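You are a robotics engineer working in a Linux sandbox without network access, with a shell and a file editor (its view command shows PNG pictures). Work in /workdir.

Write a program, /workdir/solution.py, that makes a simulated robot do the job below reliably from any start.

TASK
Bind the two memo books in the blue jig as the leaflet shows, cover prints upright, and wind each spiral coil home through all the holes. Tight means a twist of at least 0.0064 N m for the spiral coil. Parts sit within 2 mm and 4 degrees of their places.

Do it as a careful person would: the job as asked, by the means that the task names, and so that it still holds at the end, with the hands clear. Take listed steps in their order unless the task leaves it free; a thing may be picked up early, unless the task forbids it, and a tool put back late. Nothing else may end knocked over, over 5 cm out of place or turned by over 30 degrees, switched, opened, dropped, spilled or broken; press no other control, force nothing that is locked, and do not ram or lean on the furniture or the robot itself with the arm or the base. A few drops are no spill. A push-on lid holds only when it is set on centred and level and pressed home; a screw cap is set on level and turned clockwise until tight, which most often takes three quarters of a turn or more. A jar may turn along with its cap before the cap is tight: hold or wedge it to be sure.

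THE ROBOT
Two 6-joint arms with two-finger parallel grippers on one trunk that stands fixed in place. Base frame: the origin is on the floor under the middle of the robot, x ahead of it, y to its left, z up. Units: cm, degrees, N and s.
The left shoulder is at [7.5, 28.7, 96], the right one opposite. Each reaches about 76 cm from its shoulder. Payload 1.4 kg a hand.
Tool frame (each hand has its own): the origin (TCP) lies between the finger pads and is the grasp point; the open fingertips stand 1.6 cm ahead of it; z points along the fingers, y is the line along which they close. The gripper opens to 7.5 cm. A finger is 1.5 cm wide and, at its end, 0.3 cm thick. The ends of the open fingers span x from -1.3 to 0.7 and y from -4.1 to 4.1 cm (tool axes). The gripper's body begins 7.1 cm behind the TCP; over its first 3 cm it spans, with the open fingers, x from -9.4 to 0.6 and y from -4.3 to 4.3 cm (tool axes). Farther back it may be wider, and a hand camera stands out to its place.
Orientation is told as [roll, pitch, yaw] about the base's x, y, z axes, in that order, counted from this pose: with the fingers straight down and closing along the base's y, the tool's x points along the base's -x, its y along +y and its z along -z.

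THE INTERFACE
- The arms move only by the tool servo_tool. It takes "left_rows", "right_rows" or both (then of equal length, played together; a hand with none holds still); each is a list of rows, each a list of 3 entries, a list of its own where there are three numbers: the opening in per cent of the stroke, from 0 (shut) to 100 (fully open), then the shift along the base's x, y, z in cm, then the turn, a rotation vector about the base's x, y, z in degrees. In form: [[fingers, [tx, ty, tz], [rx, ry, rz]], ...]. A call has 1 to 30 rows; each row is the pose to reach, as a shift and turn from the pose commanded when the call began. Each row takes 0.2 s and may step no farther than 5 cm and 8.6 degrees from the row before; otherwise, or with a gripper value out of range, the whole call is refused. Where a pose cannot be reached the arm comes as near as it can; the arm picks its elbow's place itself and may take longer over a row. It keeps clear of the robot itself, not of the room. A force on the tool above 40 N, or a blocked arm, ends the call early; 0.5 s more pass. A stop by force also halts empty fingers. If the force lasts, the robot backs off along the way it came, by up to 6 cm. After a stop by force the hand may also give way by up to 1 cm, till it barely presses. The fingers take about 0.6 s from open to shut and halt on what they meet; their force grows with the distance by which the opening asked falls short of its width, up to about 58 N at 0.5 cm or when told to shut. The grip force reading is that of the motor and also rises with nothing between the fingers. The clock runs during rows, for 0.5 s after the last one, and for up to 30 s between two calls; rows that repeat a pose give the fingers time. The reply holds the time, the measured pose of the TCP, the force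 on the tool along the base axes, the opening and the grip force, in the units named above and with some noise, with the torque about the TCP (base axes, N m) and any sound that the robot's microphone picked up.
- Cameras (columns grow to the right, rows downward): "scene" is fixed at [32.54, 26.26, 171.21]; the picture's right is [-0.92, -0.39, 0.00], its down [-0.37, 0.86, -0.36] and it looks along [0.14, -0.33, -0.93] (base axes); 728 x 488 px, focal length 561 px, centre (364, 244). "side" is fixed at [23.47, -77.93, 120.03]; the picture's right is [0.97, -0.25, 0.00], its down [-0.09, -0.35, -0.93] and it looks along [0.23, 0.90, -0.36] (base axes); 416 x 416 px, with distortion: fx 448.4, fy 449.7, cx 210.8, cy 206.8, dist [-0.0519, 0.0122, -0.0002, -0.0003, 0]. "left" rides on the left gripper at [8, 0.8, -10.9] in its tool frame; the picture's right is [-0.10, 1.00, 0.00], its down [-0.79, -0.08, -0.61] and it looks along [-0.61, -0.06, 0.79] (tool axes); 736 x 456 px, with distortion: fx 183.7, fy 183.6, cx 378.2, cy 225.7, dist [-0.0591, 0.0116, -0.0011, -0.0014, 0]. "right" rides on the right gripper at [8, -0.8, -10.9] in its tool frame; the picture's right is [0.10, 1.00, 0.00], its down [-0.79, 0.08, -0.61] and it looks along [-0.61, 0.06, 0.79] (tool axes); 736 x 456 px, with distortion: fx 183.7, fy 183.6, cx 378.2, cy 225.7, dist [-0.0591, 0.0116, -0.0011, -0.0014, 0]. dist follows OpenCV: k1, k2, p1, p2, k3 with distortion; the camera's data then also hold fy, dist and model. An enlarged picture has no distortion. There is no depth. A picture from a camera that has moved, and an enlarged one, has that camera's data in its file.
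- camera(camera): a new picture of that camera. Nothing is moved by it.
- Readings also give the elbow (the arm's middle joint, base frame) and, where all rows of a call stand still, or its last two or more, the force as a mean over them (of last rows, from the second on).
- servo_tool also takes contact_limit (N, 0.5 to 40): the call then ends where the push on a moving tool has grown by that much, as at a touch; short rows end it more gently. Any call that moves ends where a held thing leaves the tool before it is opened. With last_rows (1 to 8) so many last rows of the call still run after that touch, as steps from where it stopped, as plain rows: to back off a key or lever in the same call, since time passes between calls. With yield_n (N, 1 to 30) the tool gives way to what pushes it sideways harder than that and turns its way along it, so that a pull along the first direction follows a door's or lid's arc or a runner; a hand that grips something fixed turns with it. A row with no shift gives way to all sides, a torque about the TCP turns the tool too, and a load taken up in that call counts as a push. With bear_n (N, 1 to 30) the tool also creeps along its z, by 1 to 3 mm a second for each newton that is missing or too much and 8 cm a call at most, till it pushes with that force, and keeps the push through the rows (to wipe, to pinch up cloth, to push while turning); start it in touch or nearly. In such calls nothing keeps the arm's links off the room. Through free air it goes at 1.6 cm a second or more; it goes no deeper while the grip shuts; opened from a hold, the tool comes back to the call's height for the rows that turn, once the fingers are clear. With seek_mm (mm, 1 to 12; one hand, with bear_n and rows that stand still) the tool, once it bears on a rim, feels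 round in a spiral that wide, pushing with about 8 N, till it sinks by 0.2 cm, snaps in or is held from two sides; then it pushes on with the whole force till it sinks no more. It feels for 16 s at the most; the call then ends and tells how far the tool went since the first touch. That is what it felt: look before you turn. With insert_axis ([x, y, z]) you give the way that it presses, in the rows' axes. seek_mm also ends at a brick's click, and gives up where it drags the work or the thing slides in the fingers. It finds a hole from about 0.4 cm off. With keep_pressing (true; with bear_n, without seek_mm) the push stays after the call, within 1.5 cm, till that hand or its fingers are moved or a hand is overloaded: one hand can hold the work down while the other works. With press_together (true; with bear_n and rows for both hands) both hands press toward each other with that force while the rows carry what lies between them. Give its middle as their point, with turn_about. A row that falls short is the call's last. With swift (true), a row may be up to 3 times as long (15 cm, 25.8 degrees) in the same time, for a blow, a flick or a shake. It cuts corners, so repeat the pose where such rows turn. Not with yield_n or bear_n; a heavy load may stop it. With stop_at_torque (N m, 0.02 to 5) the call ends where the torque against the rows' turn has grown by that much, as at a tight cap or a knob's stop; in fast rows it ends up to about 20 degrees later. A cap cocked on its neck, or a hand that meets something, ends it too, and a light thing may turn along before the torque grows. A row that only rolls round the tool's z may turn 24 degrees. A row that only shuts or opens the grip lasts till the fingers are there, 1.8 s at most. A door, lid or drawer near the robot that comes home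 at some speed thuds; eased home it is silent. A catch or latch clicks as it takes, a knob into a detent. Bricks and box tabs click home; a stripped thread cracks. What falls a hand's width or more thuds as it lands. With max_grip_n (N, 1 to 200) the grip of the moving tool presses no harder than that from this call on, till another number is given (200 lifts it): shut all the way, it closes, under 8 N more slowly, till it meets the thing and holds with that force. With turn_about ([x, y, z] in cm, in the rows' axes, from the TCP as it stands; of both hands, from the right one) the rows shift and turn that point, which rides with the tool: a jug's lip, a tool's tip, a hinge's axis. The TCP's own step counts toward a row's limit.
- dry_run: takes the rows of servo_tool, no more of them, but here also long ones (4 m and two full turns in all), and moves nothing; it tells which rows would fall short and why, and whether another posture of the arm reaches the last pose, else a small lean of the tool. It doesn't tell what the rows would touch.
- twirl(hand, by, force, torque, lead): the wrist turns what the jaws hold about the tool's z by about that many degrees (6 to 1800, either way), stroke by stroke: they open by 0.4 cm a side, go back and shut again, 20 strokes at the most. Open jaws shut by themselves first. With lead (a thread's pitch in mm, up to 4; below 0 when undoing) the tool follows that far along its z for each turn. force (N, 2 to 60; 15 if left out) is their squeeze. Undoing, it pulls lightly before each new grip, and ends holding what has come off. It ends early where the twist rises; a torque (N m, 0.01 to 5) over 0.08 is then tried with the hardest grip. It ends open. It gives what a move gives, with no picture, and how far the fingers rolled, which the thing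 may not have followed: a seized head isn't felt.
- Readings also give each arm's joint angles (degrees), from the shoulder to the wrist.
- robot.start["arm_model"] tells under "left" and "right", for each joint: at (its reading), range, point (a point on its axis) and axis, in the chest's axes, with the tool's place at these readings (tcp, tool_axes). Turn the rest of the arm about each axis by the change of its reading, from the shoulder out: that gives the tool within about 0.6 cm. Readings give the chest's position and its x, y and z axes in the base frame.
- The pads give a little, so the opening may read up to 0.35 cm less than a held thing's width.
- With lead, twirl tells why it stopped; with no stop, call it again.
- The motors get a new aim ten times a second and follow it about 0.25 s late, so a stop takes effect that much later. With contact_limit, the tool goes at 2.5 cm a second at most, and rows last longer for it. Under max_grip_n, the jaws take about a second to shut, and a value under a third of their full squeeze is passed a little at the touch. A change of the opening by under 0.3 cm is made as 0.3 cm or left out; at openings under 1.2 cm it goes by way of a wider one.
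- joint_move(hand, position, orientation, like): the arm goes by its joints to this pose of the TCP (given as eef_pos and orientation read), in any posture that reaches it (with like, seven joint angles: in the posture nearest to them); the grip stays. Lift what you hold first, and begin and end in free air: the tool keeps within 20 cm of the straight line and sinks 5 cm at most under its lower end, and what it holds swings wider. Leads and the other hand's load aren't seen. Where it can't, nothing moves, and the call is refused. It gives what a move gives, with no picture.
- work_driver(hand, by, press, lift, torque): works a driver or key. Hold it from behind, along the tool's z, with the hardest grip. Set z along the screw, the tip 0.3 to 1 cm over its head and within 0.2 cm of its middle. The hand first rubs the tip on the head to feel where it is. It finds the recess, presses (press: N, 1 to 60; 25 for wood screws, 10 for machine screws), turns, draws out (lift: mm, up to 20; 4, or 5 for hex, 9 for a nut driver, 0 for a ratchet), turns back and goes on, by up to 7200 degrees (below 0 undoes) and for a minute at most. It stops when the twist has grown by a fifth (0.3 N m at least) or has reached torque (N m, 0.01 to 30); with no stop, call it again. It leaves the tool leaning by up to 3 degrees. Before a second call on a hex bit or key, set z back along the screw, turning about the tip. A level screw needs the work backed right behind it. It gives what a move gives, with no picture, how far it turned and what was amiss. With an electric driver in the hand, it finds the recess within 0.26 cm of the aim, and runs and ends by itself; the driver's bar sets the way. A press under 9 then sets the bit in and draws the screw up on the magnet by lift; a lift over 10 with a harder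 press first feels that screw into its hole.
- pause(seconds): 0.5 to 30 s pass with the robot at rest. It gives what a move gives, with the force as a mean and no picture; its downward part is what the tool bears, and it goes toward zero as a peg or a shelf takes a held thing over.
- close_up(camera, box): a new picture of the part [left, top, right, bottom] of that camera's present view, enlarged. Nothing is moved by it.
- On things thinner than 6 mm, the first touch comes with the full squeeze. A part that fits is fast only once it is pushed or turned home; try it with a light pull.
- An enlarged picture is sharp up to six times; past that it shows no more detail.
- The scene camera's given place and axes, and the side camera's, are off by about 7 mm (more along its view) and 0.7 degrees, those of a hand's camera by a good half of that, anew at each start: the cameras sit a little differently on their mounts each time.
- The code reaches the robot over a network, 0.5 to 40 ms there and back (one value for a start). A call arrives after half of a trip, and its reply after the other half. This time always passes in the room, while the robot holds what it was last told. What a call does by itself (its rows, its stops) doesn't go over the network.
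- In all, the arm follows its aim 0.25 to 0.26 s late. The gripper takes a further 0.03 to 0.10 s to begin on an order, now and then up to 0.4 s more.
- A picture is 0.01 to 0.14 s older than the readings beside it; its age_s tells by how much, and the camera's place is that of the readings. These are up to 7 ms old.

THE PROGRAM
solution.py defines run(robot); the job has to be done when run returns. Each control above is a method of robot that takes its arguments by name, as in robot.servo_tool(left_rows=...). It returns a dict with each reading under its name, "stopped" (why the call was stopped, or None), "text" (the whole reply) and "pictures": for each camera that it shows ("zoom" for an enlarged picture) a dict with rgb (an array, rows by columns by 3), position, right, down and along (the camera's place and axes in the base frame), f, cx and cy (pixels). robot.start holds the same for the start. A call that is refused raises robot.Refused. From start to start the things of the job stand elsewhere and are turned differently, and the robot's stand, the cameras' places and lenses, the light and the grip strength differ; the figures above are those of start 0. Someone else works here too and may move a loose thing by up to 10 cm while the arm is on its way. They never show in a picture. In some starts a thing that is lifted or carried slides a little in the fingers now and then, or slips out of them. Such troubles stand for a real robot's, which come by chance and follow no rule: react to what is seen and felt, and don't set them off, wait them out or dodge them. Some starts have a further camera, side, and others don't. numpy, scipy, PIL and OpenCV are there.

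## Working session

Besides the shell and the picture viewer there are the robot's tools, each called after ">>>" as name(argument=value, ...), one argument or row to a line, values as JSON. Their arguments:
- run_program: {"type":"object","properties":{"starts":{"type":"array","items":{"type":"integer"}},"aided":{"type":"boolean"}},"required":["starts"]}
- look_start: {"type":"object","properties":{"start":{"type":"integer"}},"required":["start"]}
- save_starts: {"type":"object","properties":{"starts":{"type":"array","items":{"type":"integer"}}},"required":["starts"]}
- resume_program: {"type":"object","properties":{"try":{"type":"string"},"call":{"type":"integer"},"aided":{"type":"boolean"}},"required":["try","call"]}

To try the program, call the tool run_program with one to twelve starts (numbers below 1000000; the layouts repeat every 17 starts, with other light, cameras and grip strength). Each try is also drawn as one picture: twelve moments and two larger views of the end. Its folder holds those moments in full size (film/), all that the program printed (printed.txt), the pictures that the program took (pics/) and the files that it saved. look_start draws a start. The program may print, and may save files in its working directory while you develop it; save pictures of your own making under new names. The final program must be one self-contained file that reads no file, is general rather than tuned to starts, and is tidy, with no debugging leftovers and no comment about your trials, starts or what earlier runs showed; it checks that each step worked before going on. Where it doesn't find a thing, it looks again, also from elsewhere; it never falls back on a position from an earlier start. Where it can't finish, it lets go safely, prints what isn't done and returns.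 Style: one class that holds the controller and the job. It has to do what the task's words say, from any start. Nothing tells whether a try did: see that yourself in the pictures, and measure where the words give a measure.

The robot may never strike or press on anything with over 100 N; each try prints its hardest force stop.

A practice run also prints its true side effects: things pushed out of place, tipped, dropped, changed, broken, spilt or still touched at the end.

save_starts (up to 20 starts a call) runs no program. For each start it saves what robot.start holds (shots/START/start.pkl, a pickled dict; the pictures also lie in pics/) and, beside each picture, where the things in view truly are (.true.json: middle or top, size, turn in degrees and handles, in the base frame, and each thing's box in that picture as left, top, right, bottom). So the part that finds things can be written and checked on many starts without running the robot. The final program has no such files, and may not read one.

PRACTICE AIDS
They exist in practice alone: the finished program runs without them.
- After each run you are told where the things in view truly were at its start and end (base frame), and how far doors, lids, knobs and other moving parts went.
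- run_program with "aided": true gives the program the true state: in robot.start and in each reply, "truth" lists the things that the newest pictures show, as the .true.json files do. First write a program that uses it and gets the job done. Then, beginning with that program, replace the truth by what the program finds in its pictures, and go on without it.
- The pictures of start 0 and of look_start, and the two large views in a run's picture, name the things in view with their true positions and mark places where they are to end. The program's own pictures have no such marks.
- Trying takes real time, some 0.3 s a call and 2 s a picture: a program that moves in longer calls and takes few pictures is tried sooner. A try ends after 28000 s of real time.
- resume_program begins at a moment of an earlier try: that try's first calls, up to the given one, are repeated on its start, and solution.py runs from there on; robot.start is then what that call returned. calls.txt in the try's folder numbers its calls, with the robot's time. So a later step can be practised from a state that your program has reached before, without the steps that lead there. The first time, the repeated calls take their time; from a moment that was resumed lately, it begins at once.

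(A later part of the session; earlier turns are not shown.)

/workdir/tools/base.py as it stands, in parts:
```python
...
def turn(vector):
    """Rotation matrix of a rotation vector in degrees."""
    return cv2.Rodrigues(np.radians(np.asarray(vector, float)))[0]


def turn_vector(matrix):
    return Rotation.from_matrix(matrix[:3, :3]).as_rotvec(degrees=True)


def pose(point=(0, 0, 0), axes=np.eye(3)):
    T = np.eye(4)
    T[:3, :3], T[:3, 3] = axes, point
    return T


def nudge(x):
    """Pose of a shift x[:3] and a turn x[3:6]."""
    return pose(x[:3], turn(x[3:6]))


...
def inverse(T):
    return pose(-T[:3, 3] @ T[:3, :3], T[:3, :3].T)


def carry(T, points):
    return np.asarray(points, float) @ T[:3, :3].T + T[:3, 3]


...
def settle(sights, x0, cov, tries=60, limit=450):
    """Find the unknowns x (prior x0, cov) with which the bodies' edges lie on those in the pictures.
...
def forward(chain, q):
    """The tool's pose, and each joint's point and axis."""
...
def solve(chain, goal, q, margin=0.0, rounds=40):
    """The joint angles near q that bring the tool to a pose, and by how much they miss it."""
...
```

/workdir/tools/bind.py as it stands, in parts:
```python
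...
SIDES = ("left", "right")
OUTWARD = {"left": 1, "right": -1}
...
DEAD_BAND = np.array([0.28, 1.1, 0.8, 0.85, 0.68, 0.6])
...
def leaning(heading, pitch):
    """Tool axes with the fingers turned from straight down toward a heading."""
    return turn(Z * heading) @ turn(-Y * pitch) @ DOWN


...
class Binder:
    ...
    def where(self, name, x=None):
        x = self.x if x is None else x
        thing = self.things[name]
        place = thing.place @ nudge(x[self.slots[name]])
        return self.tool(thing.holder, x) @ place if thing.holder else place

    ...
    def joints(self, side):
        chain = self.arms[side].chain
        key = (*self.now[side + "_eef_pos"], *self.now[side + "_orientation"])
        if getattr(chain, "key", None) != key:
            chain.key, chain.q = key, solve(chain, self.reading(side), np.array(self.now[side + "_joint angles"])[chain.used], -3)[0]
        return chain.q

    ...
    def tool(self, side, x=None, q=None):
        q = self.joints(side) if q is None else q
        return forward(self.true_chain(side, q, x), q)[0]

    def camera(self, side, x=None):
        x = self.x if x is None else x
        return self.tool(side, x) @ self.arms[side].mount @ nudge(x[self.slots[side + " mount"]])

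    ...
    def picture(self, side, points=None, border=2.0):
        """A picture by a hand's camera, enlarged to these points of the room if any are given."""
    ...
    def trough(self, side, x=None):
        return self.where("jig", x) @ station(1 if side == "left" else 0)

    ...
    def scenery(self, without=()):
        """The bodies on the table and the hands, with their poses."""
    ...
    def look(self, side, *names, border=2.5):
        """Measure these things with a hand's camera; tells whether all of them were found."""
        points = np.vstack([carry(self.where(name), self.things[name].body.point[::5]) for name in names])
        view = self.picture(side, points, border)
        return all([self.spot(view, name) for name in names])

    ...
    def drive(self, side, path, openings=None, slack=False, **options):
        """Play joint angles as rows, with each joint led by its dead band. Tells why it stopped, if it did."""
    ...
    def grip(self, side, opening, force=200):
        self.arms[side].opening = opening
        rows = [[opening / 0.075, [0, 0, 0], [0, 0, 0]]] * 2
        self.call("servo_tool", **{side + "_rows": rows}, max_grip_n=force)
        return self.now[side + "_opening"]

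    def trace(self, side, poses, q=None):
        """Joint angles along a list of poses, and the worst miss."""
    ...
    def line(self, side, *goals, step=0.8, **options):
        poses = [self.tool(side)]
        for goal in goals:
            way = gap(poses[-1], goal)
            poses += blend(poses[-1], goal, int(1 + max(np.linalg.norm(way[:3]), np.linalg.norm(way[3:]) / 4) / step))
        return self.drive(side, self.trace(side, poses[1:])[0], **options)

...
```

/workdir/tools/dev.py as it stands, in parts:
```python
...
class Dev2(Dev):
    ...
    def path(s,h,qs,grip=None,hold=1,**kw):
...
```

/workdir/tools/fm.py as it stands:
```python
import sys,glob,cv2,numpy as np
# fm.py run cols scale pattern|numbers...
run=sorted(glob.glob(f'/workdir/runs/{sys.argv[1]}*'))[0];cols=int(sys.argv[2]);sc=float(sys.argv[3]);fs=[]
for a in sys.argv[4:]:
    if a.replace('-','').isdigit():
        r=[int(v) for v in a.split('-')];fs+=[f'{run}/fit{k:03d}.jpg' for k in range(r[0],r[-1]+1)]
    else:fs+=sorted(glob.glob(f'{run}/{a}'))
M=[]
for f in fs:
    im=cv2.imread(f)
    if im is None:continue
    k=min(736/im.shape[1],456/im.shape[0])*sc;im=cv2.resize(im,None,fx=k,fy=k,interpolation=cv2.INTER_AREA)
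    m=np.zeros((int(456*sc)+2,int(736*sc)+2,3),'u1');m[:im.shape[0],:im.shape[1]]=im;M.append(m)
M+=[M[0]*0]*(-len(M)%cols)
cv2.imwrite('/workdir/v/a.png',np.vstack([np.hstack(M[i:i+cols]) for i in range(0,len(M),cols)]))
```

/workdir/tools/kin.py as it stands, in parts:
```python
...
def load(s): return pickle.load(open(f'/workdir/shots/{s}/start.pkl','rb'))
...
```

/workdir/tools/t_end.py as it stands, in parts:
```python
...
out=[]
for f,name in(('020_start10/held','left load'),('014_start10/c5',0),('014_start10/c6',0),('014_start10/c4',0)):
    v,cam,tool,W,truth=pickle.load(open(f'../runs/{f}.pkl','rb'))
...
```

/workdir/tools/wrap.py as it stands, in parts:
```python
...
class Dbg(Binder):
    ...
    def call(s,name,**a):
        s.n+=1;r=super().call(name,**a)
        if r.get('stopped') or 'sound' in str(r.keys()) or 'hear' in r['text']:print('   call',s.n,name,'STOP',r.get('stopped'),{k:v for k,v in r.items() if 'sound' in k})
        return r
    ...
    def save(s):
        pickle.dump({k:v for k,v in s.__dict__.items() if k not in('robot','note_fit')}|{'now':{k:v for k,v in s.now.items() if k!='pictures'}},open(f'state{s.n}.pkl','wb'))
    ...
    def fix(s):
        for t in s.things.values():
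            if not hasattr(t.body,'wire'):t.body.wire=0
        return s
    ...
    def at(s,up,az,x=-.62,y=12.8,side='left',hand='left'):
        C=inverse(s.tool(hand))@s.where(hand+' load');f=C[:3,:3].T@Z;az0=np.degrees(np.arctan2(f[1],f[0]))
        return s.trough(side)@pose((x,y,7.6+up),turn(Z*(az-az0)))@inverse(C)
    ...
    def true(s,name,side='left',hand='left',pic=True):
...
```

>>> resume_program(
  try="024_start10",
  call=297,
  aided=true,
)

```text
start 10: the program ran to its end; ended at 426 s after 22 calls; force stops 0; side effects: w coil is still touched; picture: runs/025_start10/film.png
truly, at the start (base frame, cm): back board middle [42.5, 27.4, 78.4], turned -106.0 degrees; squared block middle [39.1, 28.4, 78.4], turned -106.0 degrees; ruled block middle [35.6, 29.4, 78.4], turned -106.0 degrees; front cover middle [32.1, 30.3, 78.4], turned -106.0 degrees; back board middle [43.2, -5.5, 78.4], turned -87.0 degrees; squared block middle [39.6, -5.6, 78.4], turned -87.0 degrees; ruled block middle [36.0, -5.8, 78.4], turned -87.0 degrees; front cover middle [32.4, -6.0, 78.4], turned -87.0 degrees; spiral coil middle [37.7, 15.0, 80.1], turned -62.0 degrees; spiral coil middle [41.5, 8.0, 80.1], turned -62.0 degrees; sheet rack middle [37.3, 28.9, 75.3], turned -106.0 degrees; peg board middle [39.6, 11.5, 76.1], turned -62.0 degrees; type galley middle [41.5, -65.5, 74.4], turned -90.0 degrees; sheet rack middle [37.8, -5.7, 75.3], turned -87.0 degrees; leaflet middle [70.1, 8.8, 87.3], turned -90.0 degrees
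truly, at the end (base frame, cm): back board middle [51.6, 17.0, 79.5], turned -90.0 degrees; squared block middle [51.4, 17.0, 79.6], turned -90.0 degrees; ruled block middle [51.0, 17.1, 79.8], turned -90.0 degrees; front cover middle [50.7, 17.0, 79.8], turned -90.0 degrees; back board middle [52.4, 1.6, 79.3], turned -90.0 degrees; squared block middle [52.1, 1.7, 79.4], turned -90.0 degrees; ruled block middle [51.7, 1.6, 79.5], turned -90.0 degrees; front cover middle [51.4, 1.6, 79.6], turned -90.0 degrees; spiral coil middle [53.2, 23.4, 87.8], turned -76.0 degrees; spiral coil middle [41.6, 7.8, 80.1], turned -63.0 degrees; sheet rack middle [37.2, 28.9, 75.3], turned -105.0 degrees; peg board middle [39.8, 11.4, 76.1], turned -63.0 degrees; leaflet middle [70.1, 8.8, 87.3], turned -90.0 degrees; sheet rack middle [38.1, -5.7, 75.3], turned -88.0 degrees
up -0.2 299 coil [ -0.53  12.65   7.64 -48.    17.  ] belief [-0.33 12.96  7.66  0.63 -0.38] cover [-1.12  0.    0.09 15.  ] [1.8, 0.0, 3.8]
dwell 301 coil [ -0.44  12.65   7.67 -48.    17.  ] belief [-0.21 12.96  7.66  0.84 -0.51] cover [-1.21  0.    0.07 16.  ] [2.2, -1.6, 4.6]
turn 6 303 coil [ -0.44  12.65   7.67 -50.    17.  ] belief [-0.23 12.92  7.75  0.94 -0.44] cover [-1.21  0.    0.07 16.  ] [6.9, -1.4, 0.5]
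turn 2 305 coil [ -0.44  12.65   7.67 -54.    17.  ] belief [-0.16 12.9   7.75  1.26 -0.85] cover [-1.21  0.    0.07 16.  ] [6.9, -2.2, 0.9]
turn -6 307 coil [ -0.44  12.55   7.67 -62.    17.  ] belief [-0.09 12.84  7.77  1.51 -0.61] cover [-1.21  0.    0.07 15.  ] [5.4, -1.3, 1.3]
up -0.5 309 coil [ -0.22  12.65   7.62 -62.    18.  ] belief [ 0.09 12.85  7.6   1.47 -1.67] cover [-1.21  0.    0.07 16.  ] [4.2, -1.3, 4.7]
dwell 311 coil [ -0.22  12.65   7.62 -62.    18.  ] belief [ 0.08 12.86  7.6   1.44 -1.76] cover [-1.21  0.    0.07 15.  ] [2.5, -0.4, 3.5]
turn -8 313 coil [ -0.22  12.65   7.62 -63.    18.  ] belief [ 0.06 12.83  7.61  1.63 -1.26] cover [-1.21  0.    0.07 15.  ] [3.7, -1.4, 4.4]
turn -12 315 coil [ -0.44  12.55   7.67 -67.    19.  ] belief [-0.21 12.81  7.58  1.15 -0.59] cover [-1.31  0.    0.04 13.  ] [-2.2, -0.4, 3.2]
turn -20 317 coil [ -0.73  12.45   7.59 -76.    19.  ] belief [-0.57 12.79  7.54  1.03 -0.31] cover [-1.62  0.    0.06  9.  ] [-3.5, -0.6, 4.1]
lift 319 coil [ -1.6   12.75   7.35 -76.    23.  ] belief [-1.74 13.12  7.27 -4.39  1.29] cover [-1.94  0.    0.08  3.  ] [-5.5, -0.7, 2.2]
```

```bash
cd /workdir; cat > solution.py <<'E'
import sys; sys.path.insert(0,'/workdir/tools')
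from wrap import *
def run(robot):
    d=Dbg(robot,'/workdir/runs/018_start10/state295.pkl').fix();s='left'
    print(d.true('front cover'),d.true('spiral coil',pic=False))
E
python3 tools/fm.py 020 2 1 91 'peek308*'; ls runs/020_start10/film
```

```text
00_364s.png
01_364s.png
02_384s.png
03_384s.png
04_405s.png
05_405s.png
06_427s.png
07_427s.png
08_450s.png
09_450s.png
10_471s.png
11_471s.png
```

View /workdir/v/a.png

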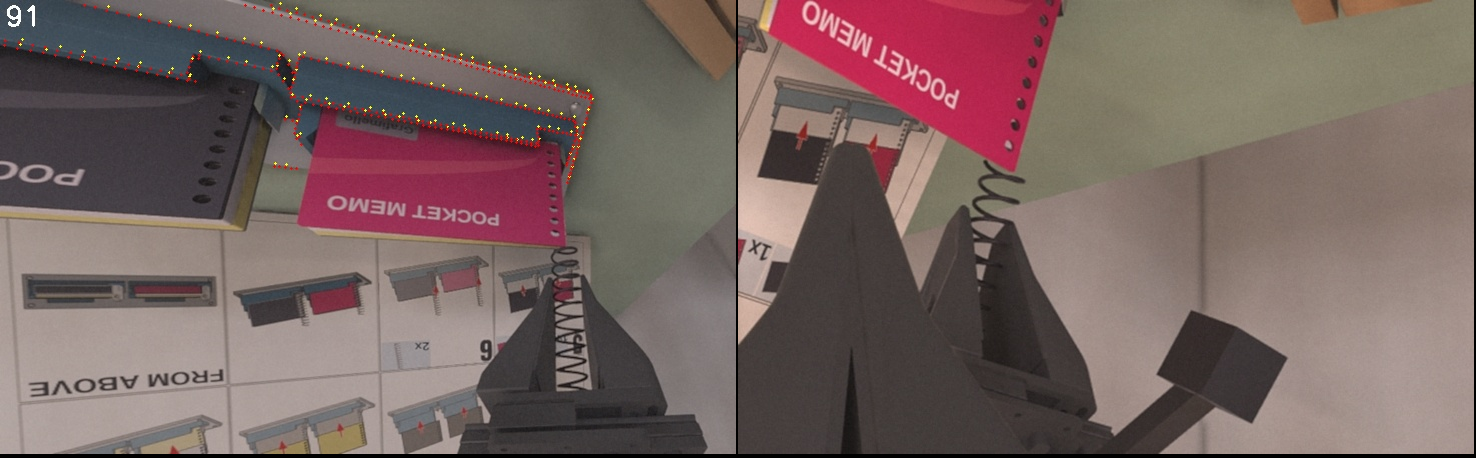

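>>> resume_program(
  try="020_start10",
  call=303,
  aided=true,
)

```text
start 10: the program ran to its end; ended at 396 s after 1 calls; force stops 0; side effects: w coil is still touched; picture: runs/026_start10/film.png
truly, at the start (base frame, cm): back board middle [42.5, 27.4, 78.4], turned -106.0 degrees; squared block middle [39.1, 28.4, 78.4], turned -106.0 degrees; ruled block middle [35.6, 29.4, 78.4], turned -106.0 degrees; front cover middle [32.1, 30.3, 78.4], turned -106.0 degrees; back board middle [43.2, -5.5, 78.4], turned -87.0 degrees; squared block middle [39.6, -5.6, 78.4], turned -87.0 degrees; ruled block middle [36.0, -5.8, 78.4], turned -87.0 degrees; front cover middle [32.4, -6.0, 78.4], turned -87.0 degrees; spiral coil middle [37.7, 15.0, 80.1], turned -62.0 degrees; spiral coil middle [41.5, 8.0, 80.1], turned -62.0 degrees; sheet rack middle [37.3, 28.9, 75.3], turned -106.0 degrees; peg board middle [39.6, 11.5, 76.1], turned -62.0 degrees; type galley middle [41.5, -65.5, 74.4], turned -90.0 degrees; sheet rack middle [37.8, -5.7, 75.3], turned -87.0 degrees; leaflet middle [70.1, 8.8, 87.3], turned -90.0 degrees
truly, at the end (base frame, cm): back board middle [52.4, 17.0, 79.3], turned -90.0 degrees; squared block middle [52.1, 17.0, 79.4], turned -90.0 degrees; ruled block middle [51.7, 17.0, 79.5], turned -90.0 degrees; front cover middle [51.5, 16.9, 80.1], turned -91.0 degrees; back board middle [52.4, 1.6, 79.3], turned -90.0 degrees; squared block middle [52.1, 1.7, 79.4], turned -90.0 degrees; ruled block middle [51.7, 1.6, 79.5], turned -90.0 degrees; front cover middle [51.4, 1.6, 79.6], turned -90.0 degrees; spiral coil middle [54.1, 23.0, 88.3], turned -35.0 degrees; spiral coil middle [41.6, 7.8, 80.1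], turned -63.0 degrees; sheet rack middle [37.2, 28.9, 75.3], turned -105.0 degrees; leaflet middle [70.1, 8.8, 87.3], turned -90.0 degrees; peg board middle [39.8, 11.4, 76.1], turned -63.0 degrees; sheet rack middle [38.1, -5.7, 75.3], turned -88.0 degrees
[ -1.25  -0.1    0.58 -91.    14.  ] [ -0.86  12.35   8.07 -35.    14.  ]
```

```bash
cd /workdir; cat > solution.py <<'E'
import sys; sys.path.insert(0,'/workdir/tools')
from wrap import *
def run(robot):
    d=Dbg(robot,'/workdir/runs/018_start10/state295.pkl').fix();s='left';L='left load';d.note_fit=lambda *a:None
    d.things[L].place=d.things[L].place@pose(-.4*Z,turn(-Z*360*.4/PITCH))
    d.arms[s].lead=np.sign(d.joints(s)-d.arms[s].seen)*DEAD_BAND
    def rep(t):
        c=d.true('front cover');k=d.true('spiral coil',pic=False);print(t,d.n,'coil',k,'belief',gap(d.trough(s),d.where(L))[:5],'cover',c[[0,1,2,4]],d.now['left_ft_force']);d.save();return k[2]-c[2]<7.55
    rep('start')
    for az in range(37,15,-3):
        d.drive(s,d.trace(s,[d.at(1.3,az,-.6,12.6)])[0])
        if rep(f'turn {az}'):return
    for up in(1.1,.9,.7,.5,.3,.1):
        d.drive(s,d.trace(s,[d.at(up,az,-.6,12.6)])[0])
        if rep(f'up {up}'):return
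E
```

```text
(no output)
```

>>> resume_program(
  try="020_start10",
  call=296,
  aided=true,
)

```text
start 10: the program ran to its end; ended at 405 s after 29 calls; force stops 0; side effects: w coil is still touched; picture: runs/027_start10/film.png
truly, at the start (base frame, cm): back board middle [42.5, 27.4, 78.4], turned -106.0 degrees; squared block middle [39.1, 28.4, 78.4], turned -106.0 degrees; ruled block middle [35.6, 29.4, 78.4], turned -106.0 degrees; front cover middle [32.1, 30.3, 78.4], turned -106.0 degrees; back board middle [43.2, -5.5, 78.4], turned -87.0 degrees; squared block middle [39.6, -5.6, 78.4], turned -87.0 degrees; ruled block middle [36.0, -5.8, 78.4], turned -87.0 degrees; front cover middle [32.4, -6.0, 78.4], turned -87.0 degrees; spiral coil middle [37.7, 15.0, 80.1], turned -62.0 degrees; spiral coil middle [41.5, 8.0, 80.1], turned -62.0 degrees; sheet rack middle [37.3, 28.9, 75.3], turned -106.0 degrees; peg board middle [39.6, 11.5, 76.1], turned -62.0 degrees; type galley middle [41.5, -65.5, 74.4], turned -90.0 degrees; sheet rack middle [37.8, -5.7, 75.3], turned -87.0 degrees; leaflet middle [70.1, 8.8, 87.3], turned -90.0 degrees
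truly, at the end (base frame, cm): back board middle [52.4, 17.0, 79.3], turned -90.0 degrees; squared block middle [52.1, 17.0, 79.4], turned -90.0 degrees; ruled block middle [51.7, 17.0, 79.5], turned -90.0 degrees; front cover middle [51.4, 17.0, 79.6], turned -90.0 degrees; back board middle [52.4, 1.6, 79.3], turned -90.0 degrees; squared block middle [52.1, 1.7, 79.4], turned -90.0 degrees; ruled block middle [51.7, 1.6, 79.5], turned -90.0 degrees; front cover middle [51.4, 1.6, 79.6], turned -90.0 degrees; spiral coil middle [54.0, 23.0, 88.2], turned -40.0 degrees; spiral coil middle [41.6, 7.8, 80.1], turned -63.0 degrees; sheet rack middle [37.2, 28.9, 75.3], turned -105.0 degrees; peg board middle [39.8, 11.4, 76.1], turned -63.0 degrees; leaflet middle [70.1, 8.8, 87.3], turned -90.0 degrees; sheet rack middle [38.1, -5.7, 75.3], turned -88.0 degrees
start 296 coil [ -0.63  12.45   8.75 -16.    15.  ] belief [-0.62 12.94  8.66 -0.13  0.29] cover [-1.21  0.    0.07 15.  ] [-8.8, 2.2, -1.3]
turn 37 298 coil [ -0.42  12.35   7.98 -18.    16.  ] belief [-0.5  12.62  8.01 -0.32  0.71] cover [-1.21  0.    0.07 15.  ] [5.6, -2.3, -1.5]
turn 34 300 coil [ -0.53  12.25   8.78 -21.    15.  ] belief [-0.39 12.7   8.8   0.25 -0.2 ] cover [-1.21  0.    0.07 15.  ] [7.5, -3.8, 0.2]
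turn 31 302 coil [ -0.63  12.25   8.75 -24.    15.  ] belief [-0.52 12.65  8.8   0.07 -0.24] cover [-1.21  0.    0.07 15.  ] [6.8, -2.0, 0.1]
turn 28 304 coil [ -0.55  12.25   8.88 -27.    15.  ] belief [-0.42 12.65  8.89  0.21 -0.39] cover [-1.21  0.    0.07 15.  ] [6.9, -2.6, -0.5]
turn 25 306 coil [ -0.65  12.15   8.85 -31.    15.  ] belief [-0.47 12.56  8.83  0.14 -0.49] cover [-1.21  0.    0.07 15.  ] [7.2, -2.8, 0.3]
turn 22 308 coil [ -0.65  12.25   8.85 -34.    15.  ] belief [-0.45 12.66  8.86  0.13 -0.66] cover [-1.21  0.    0.07 15.  ] [6.9, -2.1, 1.0]
turn 19 310 coil [ -0.72  12.25   8.73 -37.    15.  ] belief [-0.47 12.62  8.74  0.12 -0.18] cover [-1.21  0.    0.07 15.  ] [6.7, -2.7, 1.2]
turn 16 312 coil [ -0.77  12.15   8.92 -40.    15.  ] belief [-0.54 12.52  8.97  0.11 -0.41] cover [-1.21  0.    0.07 15.  ] [6.9, -2.3, 0.6]
up 1.1 314 coil [ -0.84  12.35   8.39 -40.    15.  ] belief [-0.62 12.78  8.35 -0.18  0.27] cover [-1.21  0.    0.07 15.  ] [3.2, -1.3, 0.6]
up 0.9 316 coil [ -0.94  12.35   8.77 -40.    15.  ] belief [-0.63 12.52  8.83  0.37 -0.39] cover [-1.21  0.    0.07 15.  ] [2.0, 0.3, -2.6]
up 0.7 318 coil [ -1.    12.45   8.24 -40.    15.  ] belief [-0.81 12.63  8.15 -0.01  0.25] cover [-1.21  0.    0.07 15.  ] [1.7, 0.2, 0.7]
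up 0.5 320 coil [ -0.81  12.35   8.29 -39.    14.  ] belief [-0.5  12.58  8.27  0.4  -0.58] cover [-1.21  0.    0.07 15.  ] [-1.6, 0.4, 0.0]
up 0.3 322 coil [ -1.02  12.45   7.92 -40.    15.  ] belief [-0.8  12.58  7.82 -0.16  0.15] cover [-1.21  0.    0.07 15.  ] [1.7, -1.3, 1.4]
up 0.1 324 coil [ -0.93  12.35   7.95 -40.    15.  ] belief [-0.61 12.74  7.87  0.17 -0.14] cover [-1.21  0.    0.07 15.  ] [-2.6, 0.7, 0.7]
```

```bash
cd /workdir; cat > solution.py <<'E'
import sys; sys.path.insert(0,'/workdir/tools')
from wrap import *
def run(robot):
    d=Dbg(robot,'/workdir/runs/024_start10/state281.pkl').fix();s='left';L='left load';d.note_fit=lambda *a:None
    def rep(t):
        c=d.true('front cover');k=d.true('spiral coil',pic=False);print(t,d.n,'coil',k,'belief',gap(d.trough(s),d.where(L))[:5],'cover',c[[0,1,2,4]],d.now['left_ft_force']);d.save();return k[2]-c[2]<7.42
    x,y=-.65,12.95;az=40
    for up in(.2,0,-.15,-.3,-.3,-.3):
        d.drive(s,d.trace(s,[d.at(up,az,x,y)])[0])
        if rep(f'up {up}'):return
E
```

```text
(no output)
```

>>> resume_program(
  try="024_start10",
  call=281,
  aided=true,
)

```text
start 10: the program ran to its end; ended at 389 s after 4 calls; force stops 0; side effects: w coil is still touched; picture: runs/028_start10/film.png
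truly, at the start (base frame, cm): back board middle [42.5, 27.4, 78.4], turned -106.0 degrees; squared block middle [39.1, 28.4, 78.4], turned -106.0 degrees; ruled block middle [35.6, 29.4, 78.4], turned -106.0 degrees; front cover middle [32.1, 30.3, 78.4], turned -106.0 degrees; back board middle [43.2, -5.5, 78.4], turned -87.0 degrees; squared block middle [39.6, -5.6, 78.4], turned -87.0 degrees; ruled block middle [36.0, -5.8, 78.4], turned -87.0 degrees; front cover middle [32.4, -6.0, 78.4], turned -87.0 degrees; spiral coil middle [37.7, 15.0, 80.1], turned -62.0 degrees; spiral coil middle [41.5, 8.0, 80.1], turned -62.0 degrees; sheet rack middle [37.3, 28.9, 75.3], turned -106.0 degrees; peg board middle [39.6, 11.5, 76.1], turned -62.0 degrees; type galley middle [41.5, -65.5, 74.4], turned -90.0 degrees; sheet rack middle [37.8, -5.7, 75.3], turned -87.0 degrees; leaflet middle [70.1, 8.8, 87.3], turned -90.0 degrees
truly, at the end (base frame, cm): back board middle [52.4, 17.0, 79.3], turned -90.0 degrees; squared block middle [52.1, 17.0, 79.4], turned -90.0 degrees; ruled block middle [51.7, 17.0, 79.5], turned -90.0 degrees; front cover middle [51.4, 17.0, 79.7], turned -90.0 degrees; back board middle [52.4, 1.6, 79.3], turned -90.0 degrees; squared block middle [52.1, 1.7, 79.4], turned -90.0 degrees; ruled block middle [51.7, 1.6, 79.5], turned -90.0 degrees; front cover middle [51.4, 1.6, 79.6], turned -90.0 degrees; spiral coil middle [54.2, 23.4, 87.6], turned -12.0 degrees; spiral coil middle [41.6, 7.8, 80.1], turned -63.0 degrees; sheet rack middle [37.2, 28.9, 75.3], turned -105.0 degrees; leaflet middle [70.1, 8.8, 87.3], turned -90.0 degrees; peg board middle [39.8, 11.4, 76.1], turned -63.0 degrees; sheet rack middle [38.1, -5.7, 75.3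], turned -88.0 degrees
up 0.2 283 coil [ -0.6   12.75   7.52 -16.    15.  ] belief [-0.61 13.03  7.68  0.04  0.39] cover [-1.12  0.    0.09 15.  ] [7.2, -2.3, -0.2]
up 0 285 coil [ -0.58  12.75   7.42 -12.    16.  ] belief [-0.6  12.98  7.56  0.    0.08] cover [-1.24  0.    0.16 16.  ] [7.7, -2.1, 0.0]
```

```bash
cd /workdir; cat > solution.py <<'E'
import sys; sys.path.insert(0,'/workdir/tools')
from wrap import *
def run(robot):
    d=Dbg(robot,'/workdir/runs/024_start10/state276.pkl').fix();s='left';L='left load';d.note_fit=lambda *a:None
    off=np.array([-.05,.22,.05])
    def state():
        c=d.true('front cover');k=d.true('spiral coil',pic=False);return k,c
    def go(up,az,x,y):d.drive(s,d.trace(s,[d.at(up+off[2],az,x+off[0],y+off[1])])[0])
    def trial(az,x,y):
        d.line(s,d.at(1.2,az,x+off[0],y+off[1]));d.look(s,'jig');d.look(s,L,border=1.5);log=[]
        for up in(.7,.45,.3,.15,0,-.1,-.15):
            go(up,az,x,y);k,c=state();log.append(k)
            if k[2]>7.75:off[:]=.5*off+.5*(gap(d.trough(s),d.where(L))[:3]-k[:3])
            if k[2]-c[2]<7.42:break
        d.line(s,d.at(1.1,az,x+off[0],y+off[1]),step=.25);k,c=state();got=c[2]>.35
        print('az',az,'CAUGHT' if got else 'no',*[v for v in log if v[2]<7.85][:4],'| up',k,c[2],d.n)
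        while c[2]>.35:
            az+=8
            if az>70:print('stuck');return True
            d.line(s,d.at(-.2,az-8,-.6,12.9),step=.25);d.line(s,d.at(-.2,az,-.6,12.9),step=.25);d.line(s,d.at(1.1,az,-.6,12.9),step=.25);k,c=state();print('   undo',az,k,c[2])
    for t in[(a,-.62,12.75) for a in(0,15,22,28,33,37,40)]+[(40,-.62,13.15),(40,-.62,13.0),(40,-.62,12.35),(40,-.62,12.5)]:
        if trial(*t):return
E
```

```text
(no output)
```

>>> resume_program(
  try="024_start10",
  call=276,
  aided=true,
)

```text
start 10: the program ran to its end; ended at 446 s after 51 calls; force stops 0; side effects: w coil is still touched; picture: runs/029_start10/film.png
truly, at the start (base frame, cm): back board middle [42.5, 27.4, 78.4], turned -106.0 degrees; squared block middle [39.1, 28.4, 78.4], turned -106.0 degrees; ruled block middle [35.6, 29.4, 78.4], turned -106.0 degrees; front cover middle [32.1, 30.3, 78.4], turned -106.0 degrees; back board middle [43.2, -5.5, 78.4], turned -87.0 degrees; squared block middle [39.6, -5.6, 78.4], turned -87.0 degrees; ruled block middle [36.0, -5.8, 78.4], turned -87.0 degrees; front cover middle [32.4, -6.0, 78.4], turned -87.0 degrees; spiral coil middle [37.7, 15.0, 80.1], turned -62.0 degrees; spiral coil middle [41.5, 8.0, 80.1], turned -62.0 degrees; sheet rack middle [37.3, 28.9, 75.3], turned -106.0 degrees; peg board middle [39.6, 11.5, 76.1], turned -62.0 degrees; type galley middle [41.5, -65.5, 74.4], turned -90.0 degrees; sheet rack middle [37.8, -5.7, 75.3], turned -87.0 degrees; leaflet middle [70.1, 8.8, 87.3], turned -90.0 degrees
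truly, at the end (base frame, cm): back board middle [52.4, 16.9, 79.4], turned -90.0 degrees; squared block middle [52.1, 16.9, 79.5], turned -90.0 degrees; ruled block middle [51.8, 16.9, 79.6], turned -90.0 degrees; front cover middle [51.6, 16.9, 79.9], turned -91.0 degrees; back board middle [52.4, 1.6, 79.3], turned -90.0 degrees; squared block middle [52.1, 1.7, 79.4], turned -90.0 degrees; ruled block middle [51.7, 1.6, 79.5], turned -90.0 degrees; front cover middle [51.4, 1.6, 79.6], turned -90.0 degrees; spiral coil middle [54.6, 22.8, 88.1], turned -55.0 degrees; spiral coil middle [41.6, 7.8, 80.1], turned -63.0 degrees; sheet rack middle [37.2, 28.9, 75.3], turned -105.0 degrees; leaflet middle [70.1, 8.8, 87.3], turned -90.0 degrees; peg board middle [39.8, 11.4, 76.1], turned -63.0 degrees; sheet rack middle [38.1, -5.7, 75.3], turned -88.0 degrees
az 0 CAUGHT [ -0.73  12.85   7.59 -56.    14.  ] [ -0.73  12.85   7.59 -56.    14.  ] [ -0.75  12.85   7.27 -56.    15.  ] | up [ -0.67  12.75   8.53 -56.    15.  ] 1.3047570638809391 295
   undo 8 [ -0.88  12.85   8.17 -52.    15.  ] 0.8925048288550643
   undo 16 [ -0.84  12.75   8.39 -53.    15.  ] 1.0856899941128662
   undo 24 [ -0.79  12.55   8.61 -52.    16.  ] 1.3047570638809391
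   undo 32 [ -0.94  12.45   8.77 -52.    15.  ] 1.4013496465098543
   undo 40 [ -0.6   12.55   8.66 -53.    16.  ] 1.330638968391182
   undo 48 [ -0.6   12.35   8.66 -53.    16.  ] 1.2081644812520382
   undo 56 [ -0.57  12.05   8.15 -53.    16.  ] 0.4802525938291753
   undo 64 [ -0.32  12.15   8.01 -55.    16.  ] 0.40954191571053133
stuck
```

```bash
cd /workdir; cat > solution.py <<'E'
import sys; sys.path.insert(0,'/workdir/tools')
from wrap import *
def run(robot):
    d=Dbg(robot,'/workdir/runs/021_start10/state267.pkl').fix();s='left';L='left load';d.note_fit=lambda *a:None
    for F in(15,25):print(F,d.grip(s,0,F),d.now['left_gripper_force'])
    d.line(s,d.at(4,0));d.look(s,'jig');d.look(s,'jig');q0=d.joints(s).copy();print(q0);D=[]
    pts=carry(d.where('jig'),d.things['jig'].body.point[::5])
    for j in range(6):
        e=np.eye(6)[j];o=[]
        for sg in(1,-1,1,-1):
            d.drive(s,[q0-sg*2*e]);d.drive(s,[q0-sg*e,q0]);v=d.picture(s,pts,2);q=d.joints(s)
            M=d.arms[s].mount@nudge(d.x[d.slots[s+' mount']]);J=d.where('jig')
            pl=lambda x:inverse(d.tool(s,q=q+x[0]*e)@M)@J
            hid=[(b,inverse(d.camera(s))@T,.25) for b,T in d.scenery(['jig'])]
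            x,G,sh=settle([(v,d.things['jig'].body,pl,lambda x:hid)],np.zeros(1),np.eye(1)*.5**2);o.append(x[0]);D.append((j,sg,q,v))
        print(j,np.array(o),'half play',(o[1]+o[3]-o[0]-o[2])/4)
    pickle.dump(D,open('D.pkl','wb'))
E
```

```text
(no output)
```

>>> resume_program(
  try="021_start10",
  call=267,
  aided=true,
)

```text
start 10: the program ran to its end; ended at 436 s after 77 calls; force stops 0; side effects: w coil is still touched; picture: runs/030_start10/film.png
truly, at the start (base frame, cm): back board middle [42.5, 27.4, 78.4], turned -106.0 degrees; squared block middle [39.1, 28.4, 78.4], turned -106.0 degrees; ruled block middle [35.6, 29.4, 78.4], turned -106.0 degrees; front cover middle [32.1, 30.3, 78.4], turned -106.0 degrees; back board middle [43.2, -5.5, 78.4], turned -87.0 degrees; squared block middle [39.6, -5.6, 78.4], turned -87.0 degrees; ruled block middle [36.0, -5.8, 78.4], turned -87.0 degrees; front cover middle [32.4, -6.0, 78.4], turned -87.0 degrees; spiral coil middle [37.7, 15.0, 80.1], turned -62.0 degrees; spiral coil middle [41.5, 8.0, 80.1], turned -62.0 degrees; sheet rack middle [37.3, 28.9, 75.3], turned -106.0 degrees; peg board middle [39.6, 11.5, 76.1], turned -62.0 degrees; type galley middle [41.5, -65.5, 74.4], turned -90.0 degrees; sheet rack middle [37.8, -5.7, 75.3], turned -87.0 degrees; leaflet middle [70.1, 8.8, 87.3], turned -90.0 degrees
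truly, at the end (base frame, cm): back board middle [52.4, 17.0, 79.3], turned -90.0 degrees; squared block middle [52.1, 17.0, 79.4], turned -90.0 degrees; ruled block middle [51.7, 17.0, 79.5], turned -90.0 degrees; front cover middle [51.4, 17.0, 79.6], turned -90.0 degrees; back board middle [52.4, 1.6, 79.3], turned -90.0 degrees; squared block middle [52.1, 1.7, 79.4], turned -90.0 degrees; ruled block middle [51.7, 1.6, 79.5], turned -90.0 degrees; front cover middle [51.4, 1.6, 79.6], turned -90.0 degrees; spiral coil middle [54.9, 23.3, 91.6], turned -55.0 degrees; spiral coil middle [41.6, 7.8, 80.1], turned -63.0 degrees; leaflet middle [70.1, 8.8, 87.3], turned -90.0 degrees; sheet rack middle [37.2, 28.9, 75.3], turned -105.0 degrees; peg board middle [39.8, 11.4, 76.1], turned -63.0 degrees; sheet rack middle [38.1, -5.7, 75.3], turned -88.0 degrees
15 1.73 15.7
25 1.7 22.3
[ 8.7  36.96 73.87 44.47 94.84  9.73]
0 [-0.22 -0.03 -0.38 -0.11] half play 0.11398390580122653
1 [-0.2   0.05 -0.2   0.01] half play 0.11344278920184239
2 [-0.08 -0.09 -0.13 -0.05] half play 0.018855442565147425
3 [-0.21 -0.06 -0.19 -0.09] half play 0.06243226906190091
4 [-0.04  0.24  0.11  0.23] half play 0.10170451492635932
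5 [0.14 0.39 0.16 0.26] half play 0.08754840754370527
```

```bash
cd /workdir; cat > solution.py <<'E'
import sys; sys.path.insert(0,'/workdir/tools')
from wrap import *
def run(robot):
    d=Dbg(robot,'/workdir/runs/021_start10/state267.pkl').fix();s='left';L='left load';d.note_fit=lambda *a:None
    d.line(s,d.at(4,0));arm=d.arms[s];cur=[d.joints(s)+arm.lead]
    def rd():d.picture(s);return d.joints(s).copy()
    def cmd(a,n=1):
        A=forward(arm.chain,cur[0])[0];rows=[]
        for k in list(range(1,n+1))+[n,n]:
            T=forward(arm.chain,cur[0]+(a-cur[0])*k/n)[0];rows.append([0,(T[:3,3]-A[:3,3]).tolist(),turn_vector(T[:3,:3]@A[:3,:3].T).tolist()])
        d.call('servo_tool',left_rows=rows);cur[0]=a.copy();return rd()
    q0=rd();print('lead',arm.lead);print('relax',cmd(q0.copy())-q0);q0=rd();a=cur[0].copy();a0=a.copy()
    for j,steps in((1,[.6,.3,.3,.3,.3,.3,-1.2,-.4,-.3,-.3,-.3,-.3,2,.3,.3,.3]),(3,[.5,.3,.3,.3,.3,-1.2,-.3,-.3,-.3,-.3]),(4,[.4,.3,.3,.3,.3,-1,-.3,-.3,-.3,-.3])):
        for st in steps:
            a[j]+=st;q=cmd(a);print(j,f'{a[j]-a0[j]:5.2f} lag {a[j]-q[j]:5.2f}',q-q0)
        a[j]=q[j];cmd(a)
E
```

```text
(no output)
```

>>> resume_program(
  try="021_start10",
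  call=267,
  aided=false,
)

```text
start 10: the program ran to its end; ended at 419 s after 83 calls; force stops 0; side effects: w coil is still touched; picture: runs/031_start10/film.png
truly, at the start (base frame, cm): back board middle [42.5, 27.4, 78.4], turned -106.0 degrees; squared block middle [39.1, 28.4, 78.4], turned -106.0 degrees; ruled block middle [35.6, 29.4, 78.4], turned -106.0 degrees; front cover middle [32.1, 30.3, 78.4], turned -106.0 degrees; back board middle [43.2, -5.5, 78.4], turned -87.0 degrees; squared block middle [39.6, -5.6, 78.4], turned -87.0 degrees; ruled block middle [36.0, -5.8, 78.4], turned -87.0 degrees; front cover middle [32.4, -6.0, 78.4], turned -87.0 degrees; spiral coil middle [37.7, 15.0, 80.1], turned -62.0 degrees; spiral coil middle [41.5, 8.0, 80.1], turned -62.0 degrees; sheet rack middle [37.3, 28.9, 75.3], turned -106.0 degrees; peg board middle [39.6, 11.5, 76.1], turned -62.0 degrees; type galley middle [41.5, -65.5, 74.4], turned -90.0 degrees; sheet rack middle [37.8, -5.7, 75.3], turned -87.0 degrees; leaflet middle [70.1, 8.8, 87.3], turned -90.0 degrees
truly, at the end (base frame, cm): back board middle [52.4, 17.0, 79.3], turned -90.0 degrees; squared block middle [52.1, 17.0, 79.4], turned -90.0 degrees; ruled block middle [51.7, 17.0, 79.5], turned -90.0 degrees; front cover middle [51.4, 17.0, 79.6], turned -90.0 degrees; back board middle [52.4, 1.6, 79.3], turned -90.0 degrees; squared block middle [52.1, 1.7, 79.4], turned -90.0 degrees; ruled block middle [51.7, 1.6, 79.5], turned -90.0 degrees; front cover middle [51.4, 1.6, 79.6], turned -90.0 degrees; spiral coil middle [55.2, 23.4, 91.2], turned -55.0 degrees; spiral coil middle [41.6, 7.8, 80.1], turned -63.0 degrees; leaflet middle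 [70.1, 8.8, 87.3], turned -90.0 degrees; sheet rack middle [37.2, 28.9, 75.3], turned -105.0 degrees; peg board middle [39.8, 11.4, 76.1], turned -63.0 degrees; sheet rack middle [38.1, -5.7, 75.3], turned -88.0 degrees
lead [-0.16 -1.1  -0.8  -0.26 -0.57 -0.49]
relax [ 0.01  0.05 -0.    0.    0.04 -0.01]
1  0.60 lag  0.51 [ 0.02  0.04 -0.01  0.01  0.02 -0.  ]
1  0.90 lag  0.84 [-0.02  0.01  0.02  0.02 -0.04  0.  ]
1  1.20 lag  1.12 [-0.04  0.03  0.    0.01 -0.05 -0.  ]
1  1.50 lag  1.39 [-0.03  0.06  0.01  0.    0.01 -0.01]
1  1.80 lag  1.66 [-0.05  0.09  0.02 -0.   -0.03 -0.01]
1  2.10 lag  1.59 [-0.03  0.47 -0.04  0.07 -0.01 -0.01]
1  0.90 lag  0.42 [-0.04  0.43 -0.08  0.09  0.02 -0.02]
1  0.50 lag  0.05 [-0.07  0.4  -0.06  0.07 -0.05 -0.01]
1  0.20 lag -0.25 [-0.04  0.4  -0.07  0.04  0.01  0.02]
1 -0.10 lag -0.53 [-0.05  0.38 -0.08  0.06  0.01  0.01]
1 -0.40 lag -0.79 [-0.04  0.34 -0.1   0.08  0.01  0.02]
1 -0.70 lag -1.06 [-0.05  0.31 -0.08  0.06 -0.01  0.01]
1  1.30 lag  0.85 [-0.05  0.4  -0.09  0.06 -0.03  0.02]
1  1.60 lag  1.11 [-0.05  0.44 -0.13  0.09  0.02  0.01]
1  1.90 lag  1.40 [-0.06  0.45 -0.13  0.08 -0.02  0.02]
1  2.20 lag  1.67 [-0.09  0.48 -0.12  0.05 -0.03  0.  ]
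3  0.50 lag  0.39 [-0.07  0.4  -0.17  0.11  0.    0.01]
3  0.80 lag  0.47 [-0.1   0.44 -0.21  0.33 -0.04  0.02]
3  1.10 lag  0.14 [-0.11  0.43 -0.18  0.95  0.02 -0.02]
3  1.40 lag  0.44 [-0.11  0.4  -0.16  0.95  0.02 -0.02]
3  1.70 lag  0.45 [-0.12  0.38 -0.17  1.24 -0.04  0.  ]
3  0.50 lag -0.71 [-0.12  0.4  -0.2   1.21 -0.01  0.  ]
3  0.20 lag -0.59 [-0.13  0.43 -0.27  0.79 -0.01  0.02]
3 -0.10 lag -0.90 [-0.13  0.42 -0.28  0.8  -0.01  0.02]
3 -0.40 lag -0.69 [-0.17  0.43 -0.23  0.29 -0.03 -0.02]
3 -0.70 lag -1.01 [-0.14  0.46 -0.29  0.31 -0.02 -0.01]
4  0.40 lag  0.37 [-0.19  0.47 -0.32  0.4  -0.01 -0.04]
4  0.70 lag  0.62 [-0.18  0.44 -0.31  0.38  0.05 -0.04]
4  1.00 lag  0.78 [-0.15  0.44 -0.33  0.41  0.18  0.02]
4  1.30 lag  1.09 [-0.19  0.41 -0.32  0.41  0.17  0.01]
4  1.60 lag  1.01 [-0.2   0.46 -0.37  0.44  0.55  0.  ]
4  0.60 lag  0.10 [-0.17  0.46 -0.41  0.46  0.47  0.01]
4  0.30 lag -0.15 [-0.18  0.42 -0.37  0.42  0.41  0.01]
4  0.00 lag -0.45 [-0.15  0.43 -0.39  0.42  0.41  0.01]
4 -0.30 lag -0.42 [-0.17  0.44 -0.44  0.48  0.08 -0.02]
4 -0.60 lag -0.72 [-0.13  0.44 -0.45  0.47  0.08 -0.02]
```

```bash
cd /workdir/tools; python3 - <<'E'
import pickle
from bind import *
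np.set_printoptions(precision=2,suppress=True,linewidth=200)
D=pickle.load(open('../runs/030_start10/D.pkl','rb'));q0=np.array([8.7,36.96,73.87,44.47,94.84,9.73])
for j,sg,q,v in D:print(j,sg,q-q0)
E
```

```text
0 1 [ 0.16  0.13 -0.57  0.31  0.41  0.25]
0 -1 [-0.22  0.01  0.06  0.34 -0.16  0.1 ]
0 1 [ 0.25  0.02 -0.41  0.52  0.03  0.36]
0 -1 [-0.12  0.08 -0.21  0.47 -0.01  0.04]
1 1 [-0.1  -0.6   0.76 -0.26 -0.14  0.14]
1 -1 [-0.06  1.18 -0.93  0.08 -0.1   0.14]
1 1 [-0.07 -0.59  0.1   0.42  0.03  0.26]
1 -1 [-0.04  0.08 -0.21  0.4  -0.12  0.19]
2 1 [-0.14  0.12  0.87 -0.31 -0.13  0.14]
2 -1 [ 0.01  0.09  0.51  0.38 -0.11  0.12]
2 1 [-0.03 -0.11  0.51  0.01 -0.06 -0.31]
2 -1 [-0.06 -0.06  0.69 -0.47 -0.14  0.21]
3 1 [ 0.11  0.04 -0.43  0.18  0.21  0.25]
3 -1 [ 0.06  0.05 -0.29 -0.25  0.19  0.36]
3 1 [ 0.    0.07  0.01 -0.26 -0.09 -0.05]
3 -1 [-0.04  0.12 -0.23 -0.5  -0.11 -0.04]
4 1 [-0.04  0.12  0.    0.32 -0.07  0.43]
4 -1 [-0.03  0.12 -0.07  0.04 -0.02  0.02]
4 1 [ 0.03  0.06 -0.03 -0.75  0.07  0.49]
4 -1 [-0.04  0.11 -0.16  0.44 -0.14 -0.17]
5 1 [-0.06  0.1   0.04  0.53  0.1   0.18]
5 -1 [ 0.01  0.07 -0.84  1.01 -0.18  0.16]
5 1 [-0.01  0.09  0.14 -0.14 -0.17  0.09]
5 -1 [-0.04 -0.09  0.04  0.11 -0.21 -0.06]
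```

```bash
cd /workdir; cat > solution.py <<'E'
import sys; sys.path.insert(0,'/workdir/tools')
from wrap import *
def run(robot):
    d=Dbg(robot);rg=np.random.default_rng(1);D=[]
    cur={s:d.joints(s).copy() for s in SIDES}
    def cmd(s,a,n):
        ch=d.arms[s].chain;A=forward(ch,cur[s])[0];rows=[]
        for k in list(range(1,n+1))+[n,n]:
            T=forward(ch,cur[s]+(a-cur[s])*k/n)[0];rows.append([0,(T[:3,3]-A[:3,3]).tolist(),turn_vector(T[:3,:3]@A[:3,:3].T).tolist()])
        r=d.call('servo_tool',**{s+'_rows':rows});D.append((s,cur[s].copy(),a.copy(),n,d.joints(s).copy(),np.r_[r[s+'_ft_force'],r[s+'_wrist_torque']],r['stopped']));cur[s]=a.copy()
    for s in SIDES:
        o=OUTWARD[s]
        for P,h,p in(((36,20*o,98),-60*o,28),((45,22*o,97),0,25),((56,18*o,98),-30*o,45),((48,16*o,97),30*o,40)):
            q0=solve(d.arms[s].chain,pose(P,leaning(h,p)),cur[s],5)[0];cmd(s,q0,26)
            for k in range(16):
                a=q0+(rg.uniform(1.6,3.2,6)*(-1)**k*np.where(k%4<2,1,1)*(sg if k%4 else (sg:=rg.choice([-1,1],6))));cmd(s,a,int(rg.choice([3,5,8,16])))
        cmd(s,d.arms[s].chain.at,26)
    pickle.dump((D,{s:d.arms[s].chain for s in SIDES}),open('D.pkl','wb'))
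E
```

```text
(no output)
```

>>> run_program(
  starts=[10,4],
)

```text
start 10: the program ran to its end; ended at 392 s after 138 calls; force stops 0; side effects: none; picture: runs/032_start10/film.png
truly, at the start (base frame, cm): back board middle [42.5, 27.4, 78.4], turned -106.0 degrees; squared block middle [39.1, 28.4, 78.4], turned -106.0 degrees; ruled block middle [35.6, 29.4, 78.4], turned -106.0 degrees; front cover middle [32.1, 30.3, 78.4], turned -106.0 degrees; back board middle [43.2, -5.5, 78.4], turned -87.0 degrees; squared block middle [39.6, -5.6, 78.4], turned -87.0 degrees; ruled block middle [36.0, -5.8, 78.4], turned -87.0 degrees; front cover middle [32.4, -6.0, 78.4], turned -87.0 degrees; spiral coil middle [37.7, 15.0, 80.1], turned -62.0 degrees; spiral coil middle [41.5, 8.0, 80.1], turned -62.0 degrees; sheet rack middle [37.3, 28.9, 75.3], turned -106.0 degrees; peg board middle [39.6, 11.5, 76.1], turned -62.0 degrees; type galley middle [41.5, -65.5, 74.4], turned -90.0 degrees; sheet rack middle [37.8, -5.7, 75.3], turned -87.0 degrees; leaflet middle [70.1, 8.8, 87.3], turned -90.0 degrees
truly, at the end (base frame, cm): back board middle [42.5, 27.4, 78.4], turned -106.0 degrees; squared block middle [39.1, 28.4, 78.4], turned -106.0 degrees; ruled block middle [35.6, 29.4, 78.4], turned -106.0 degrees; front cover middle [32.1, 30.3, 78.4], turned -106.0 degrees; back board middle [43.2, -5.5, 78.4], turned -87.0 degrees; squared block middle [39.6, -5.6, 78.4], turned -87.0 degrees; ruled block middle [36.0, -5.8, 78.4], turned -87.0 degrees; front cover middle [32.4, -6.0, 78.4], turned -87.0 degrees; spiral coil middle [37.7, 15.0, 80.1], turned -62.0 degrees; spiral coil middle [41.5, 8.0, 80.1], turned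 -62.0 degrees; sheet rack middle [37.3, 28.9, 75.3], turned -106.0 degrees; peg board middle [39.6, 11.5, 76.1], turned -62.0 degrees; type galley middle [41.5, -65.5, 74.4], turned -90.0 degrees; sheet rack middle [37.8, -5.7, 75.3], turned -87.0 degrees; leaflet middle [70.1, 8.8, 87.3], turned -90.0 degrees

start 4: the program ran to its end; ended at 392 s after 138 calls; force stops 0; side effects: none; picture: runs/032_start4/film.png
truly, at the start (base frame, cm): back board middle [49.7, 32.0, 78.4], turned -87.0 degrees; squared block middle [46.1, 31.8, 78.4], turned -87.0 degrees; ruled block middle [42.5, 31.6, 78.4], turned -87.0 degrees; front cover middle [38.9, 31.4, 78.4], turned -87.0 degrees; back board middle [56.1, -10.0, 78.4], turned -80.0 degrees; squared block middle [52.5, -10.7, 78.4], turned -80.0 degrees; ruled block middle [49.0, -11.3, 78.4], turned -80.0 degrees; front cover middle [45.5, -12.0, 78.4], turned -80.0 degrees; spiral coil middle [44.6, 11.0, 80.1], turned -98.0 degrees; spiral coil middle [43.5, 3.1, 80.1], turned -98.0 degrees; peg board middle [44.0, 7.0, 76.1], turned -98.0 degrees; sheet rack middle [44.3, 31.7, 75.3], turned -87.0 degrees; sheet rack middle [50.8, -11.0, 75.3], turned -80.0 degrees
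truly, at the end (base frame, cm): back board middle [49.7, 32.0, 78.4], turned -87.0 degrees; squared block middle [46.1, 31.8, 78.4], turned -87.0 degrees; ruled block middle [42.5, 31.6, 78.4], turned -87.0 degrees; front cover middle [38.9, 31.4, 78.4], turned -87.0 degrees; back board middle [56.1, -10.0, 78.4], turned -80.0 degrees; squared block middle [52.5, -10.7, 78.4], turned -80.0 degrees; ruled block middle [49.0, -11.3, 78.4], turned -80.0 degrees; front cover middle [45.5, -12.0, 78.4], turned -80.0 degrees; spiral coil middle [44.6, 11.0, 80.1], turned -98.0 degrees; spiral coil middle [43.5, 3.1, 80.1], turned -98.0 degrees; peg board middle [44.0, 7.0, 76.1], turned -98.0 degrees; sheet rack middle [50.8, -11.0, 75.3], turned -80.0 degrees; sheet rack middle [44.3, 31.7, 75.3], turned -87.0 degrees
```

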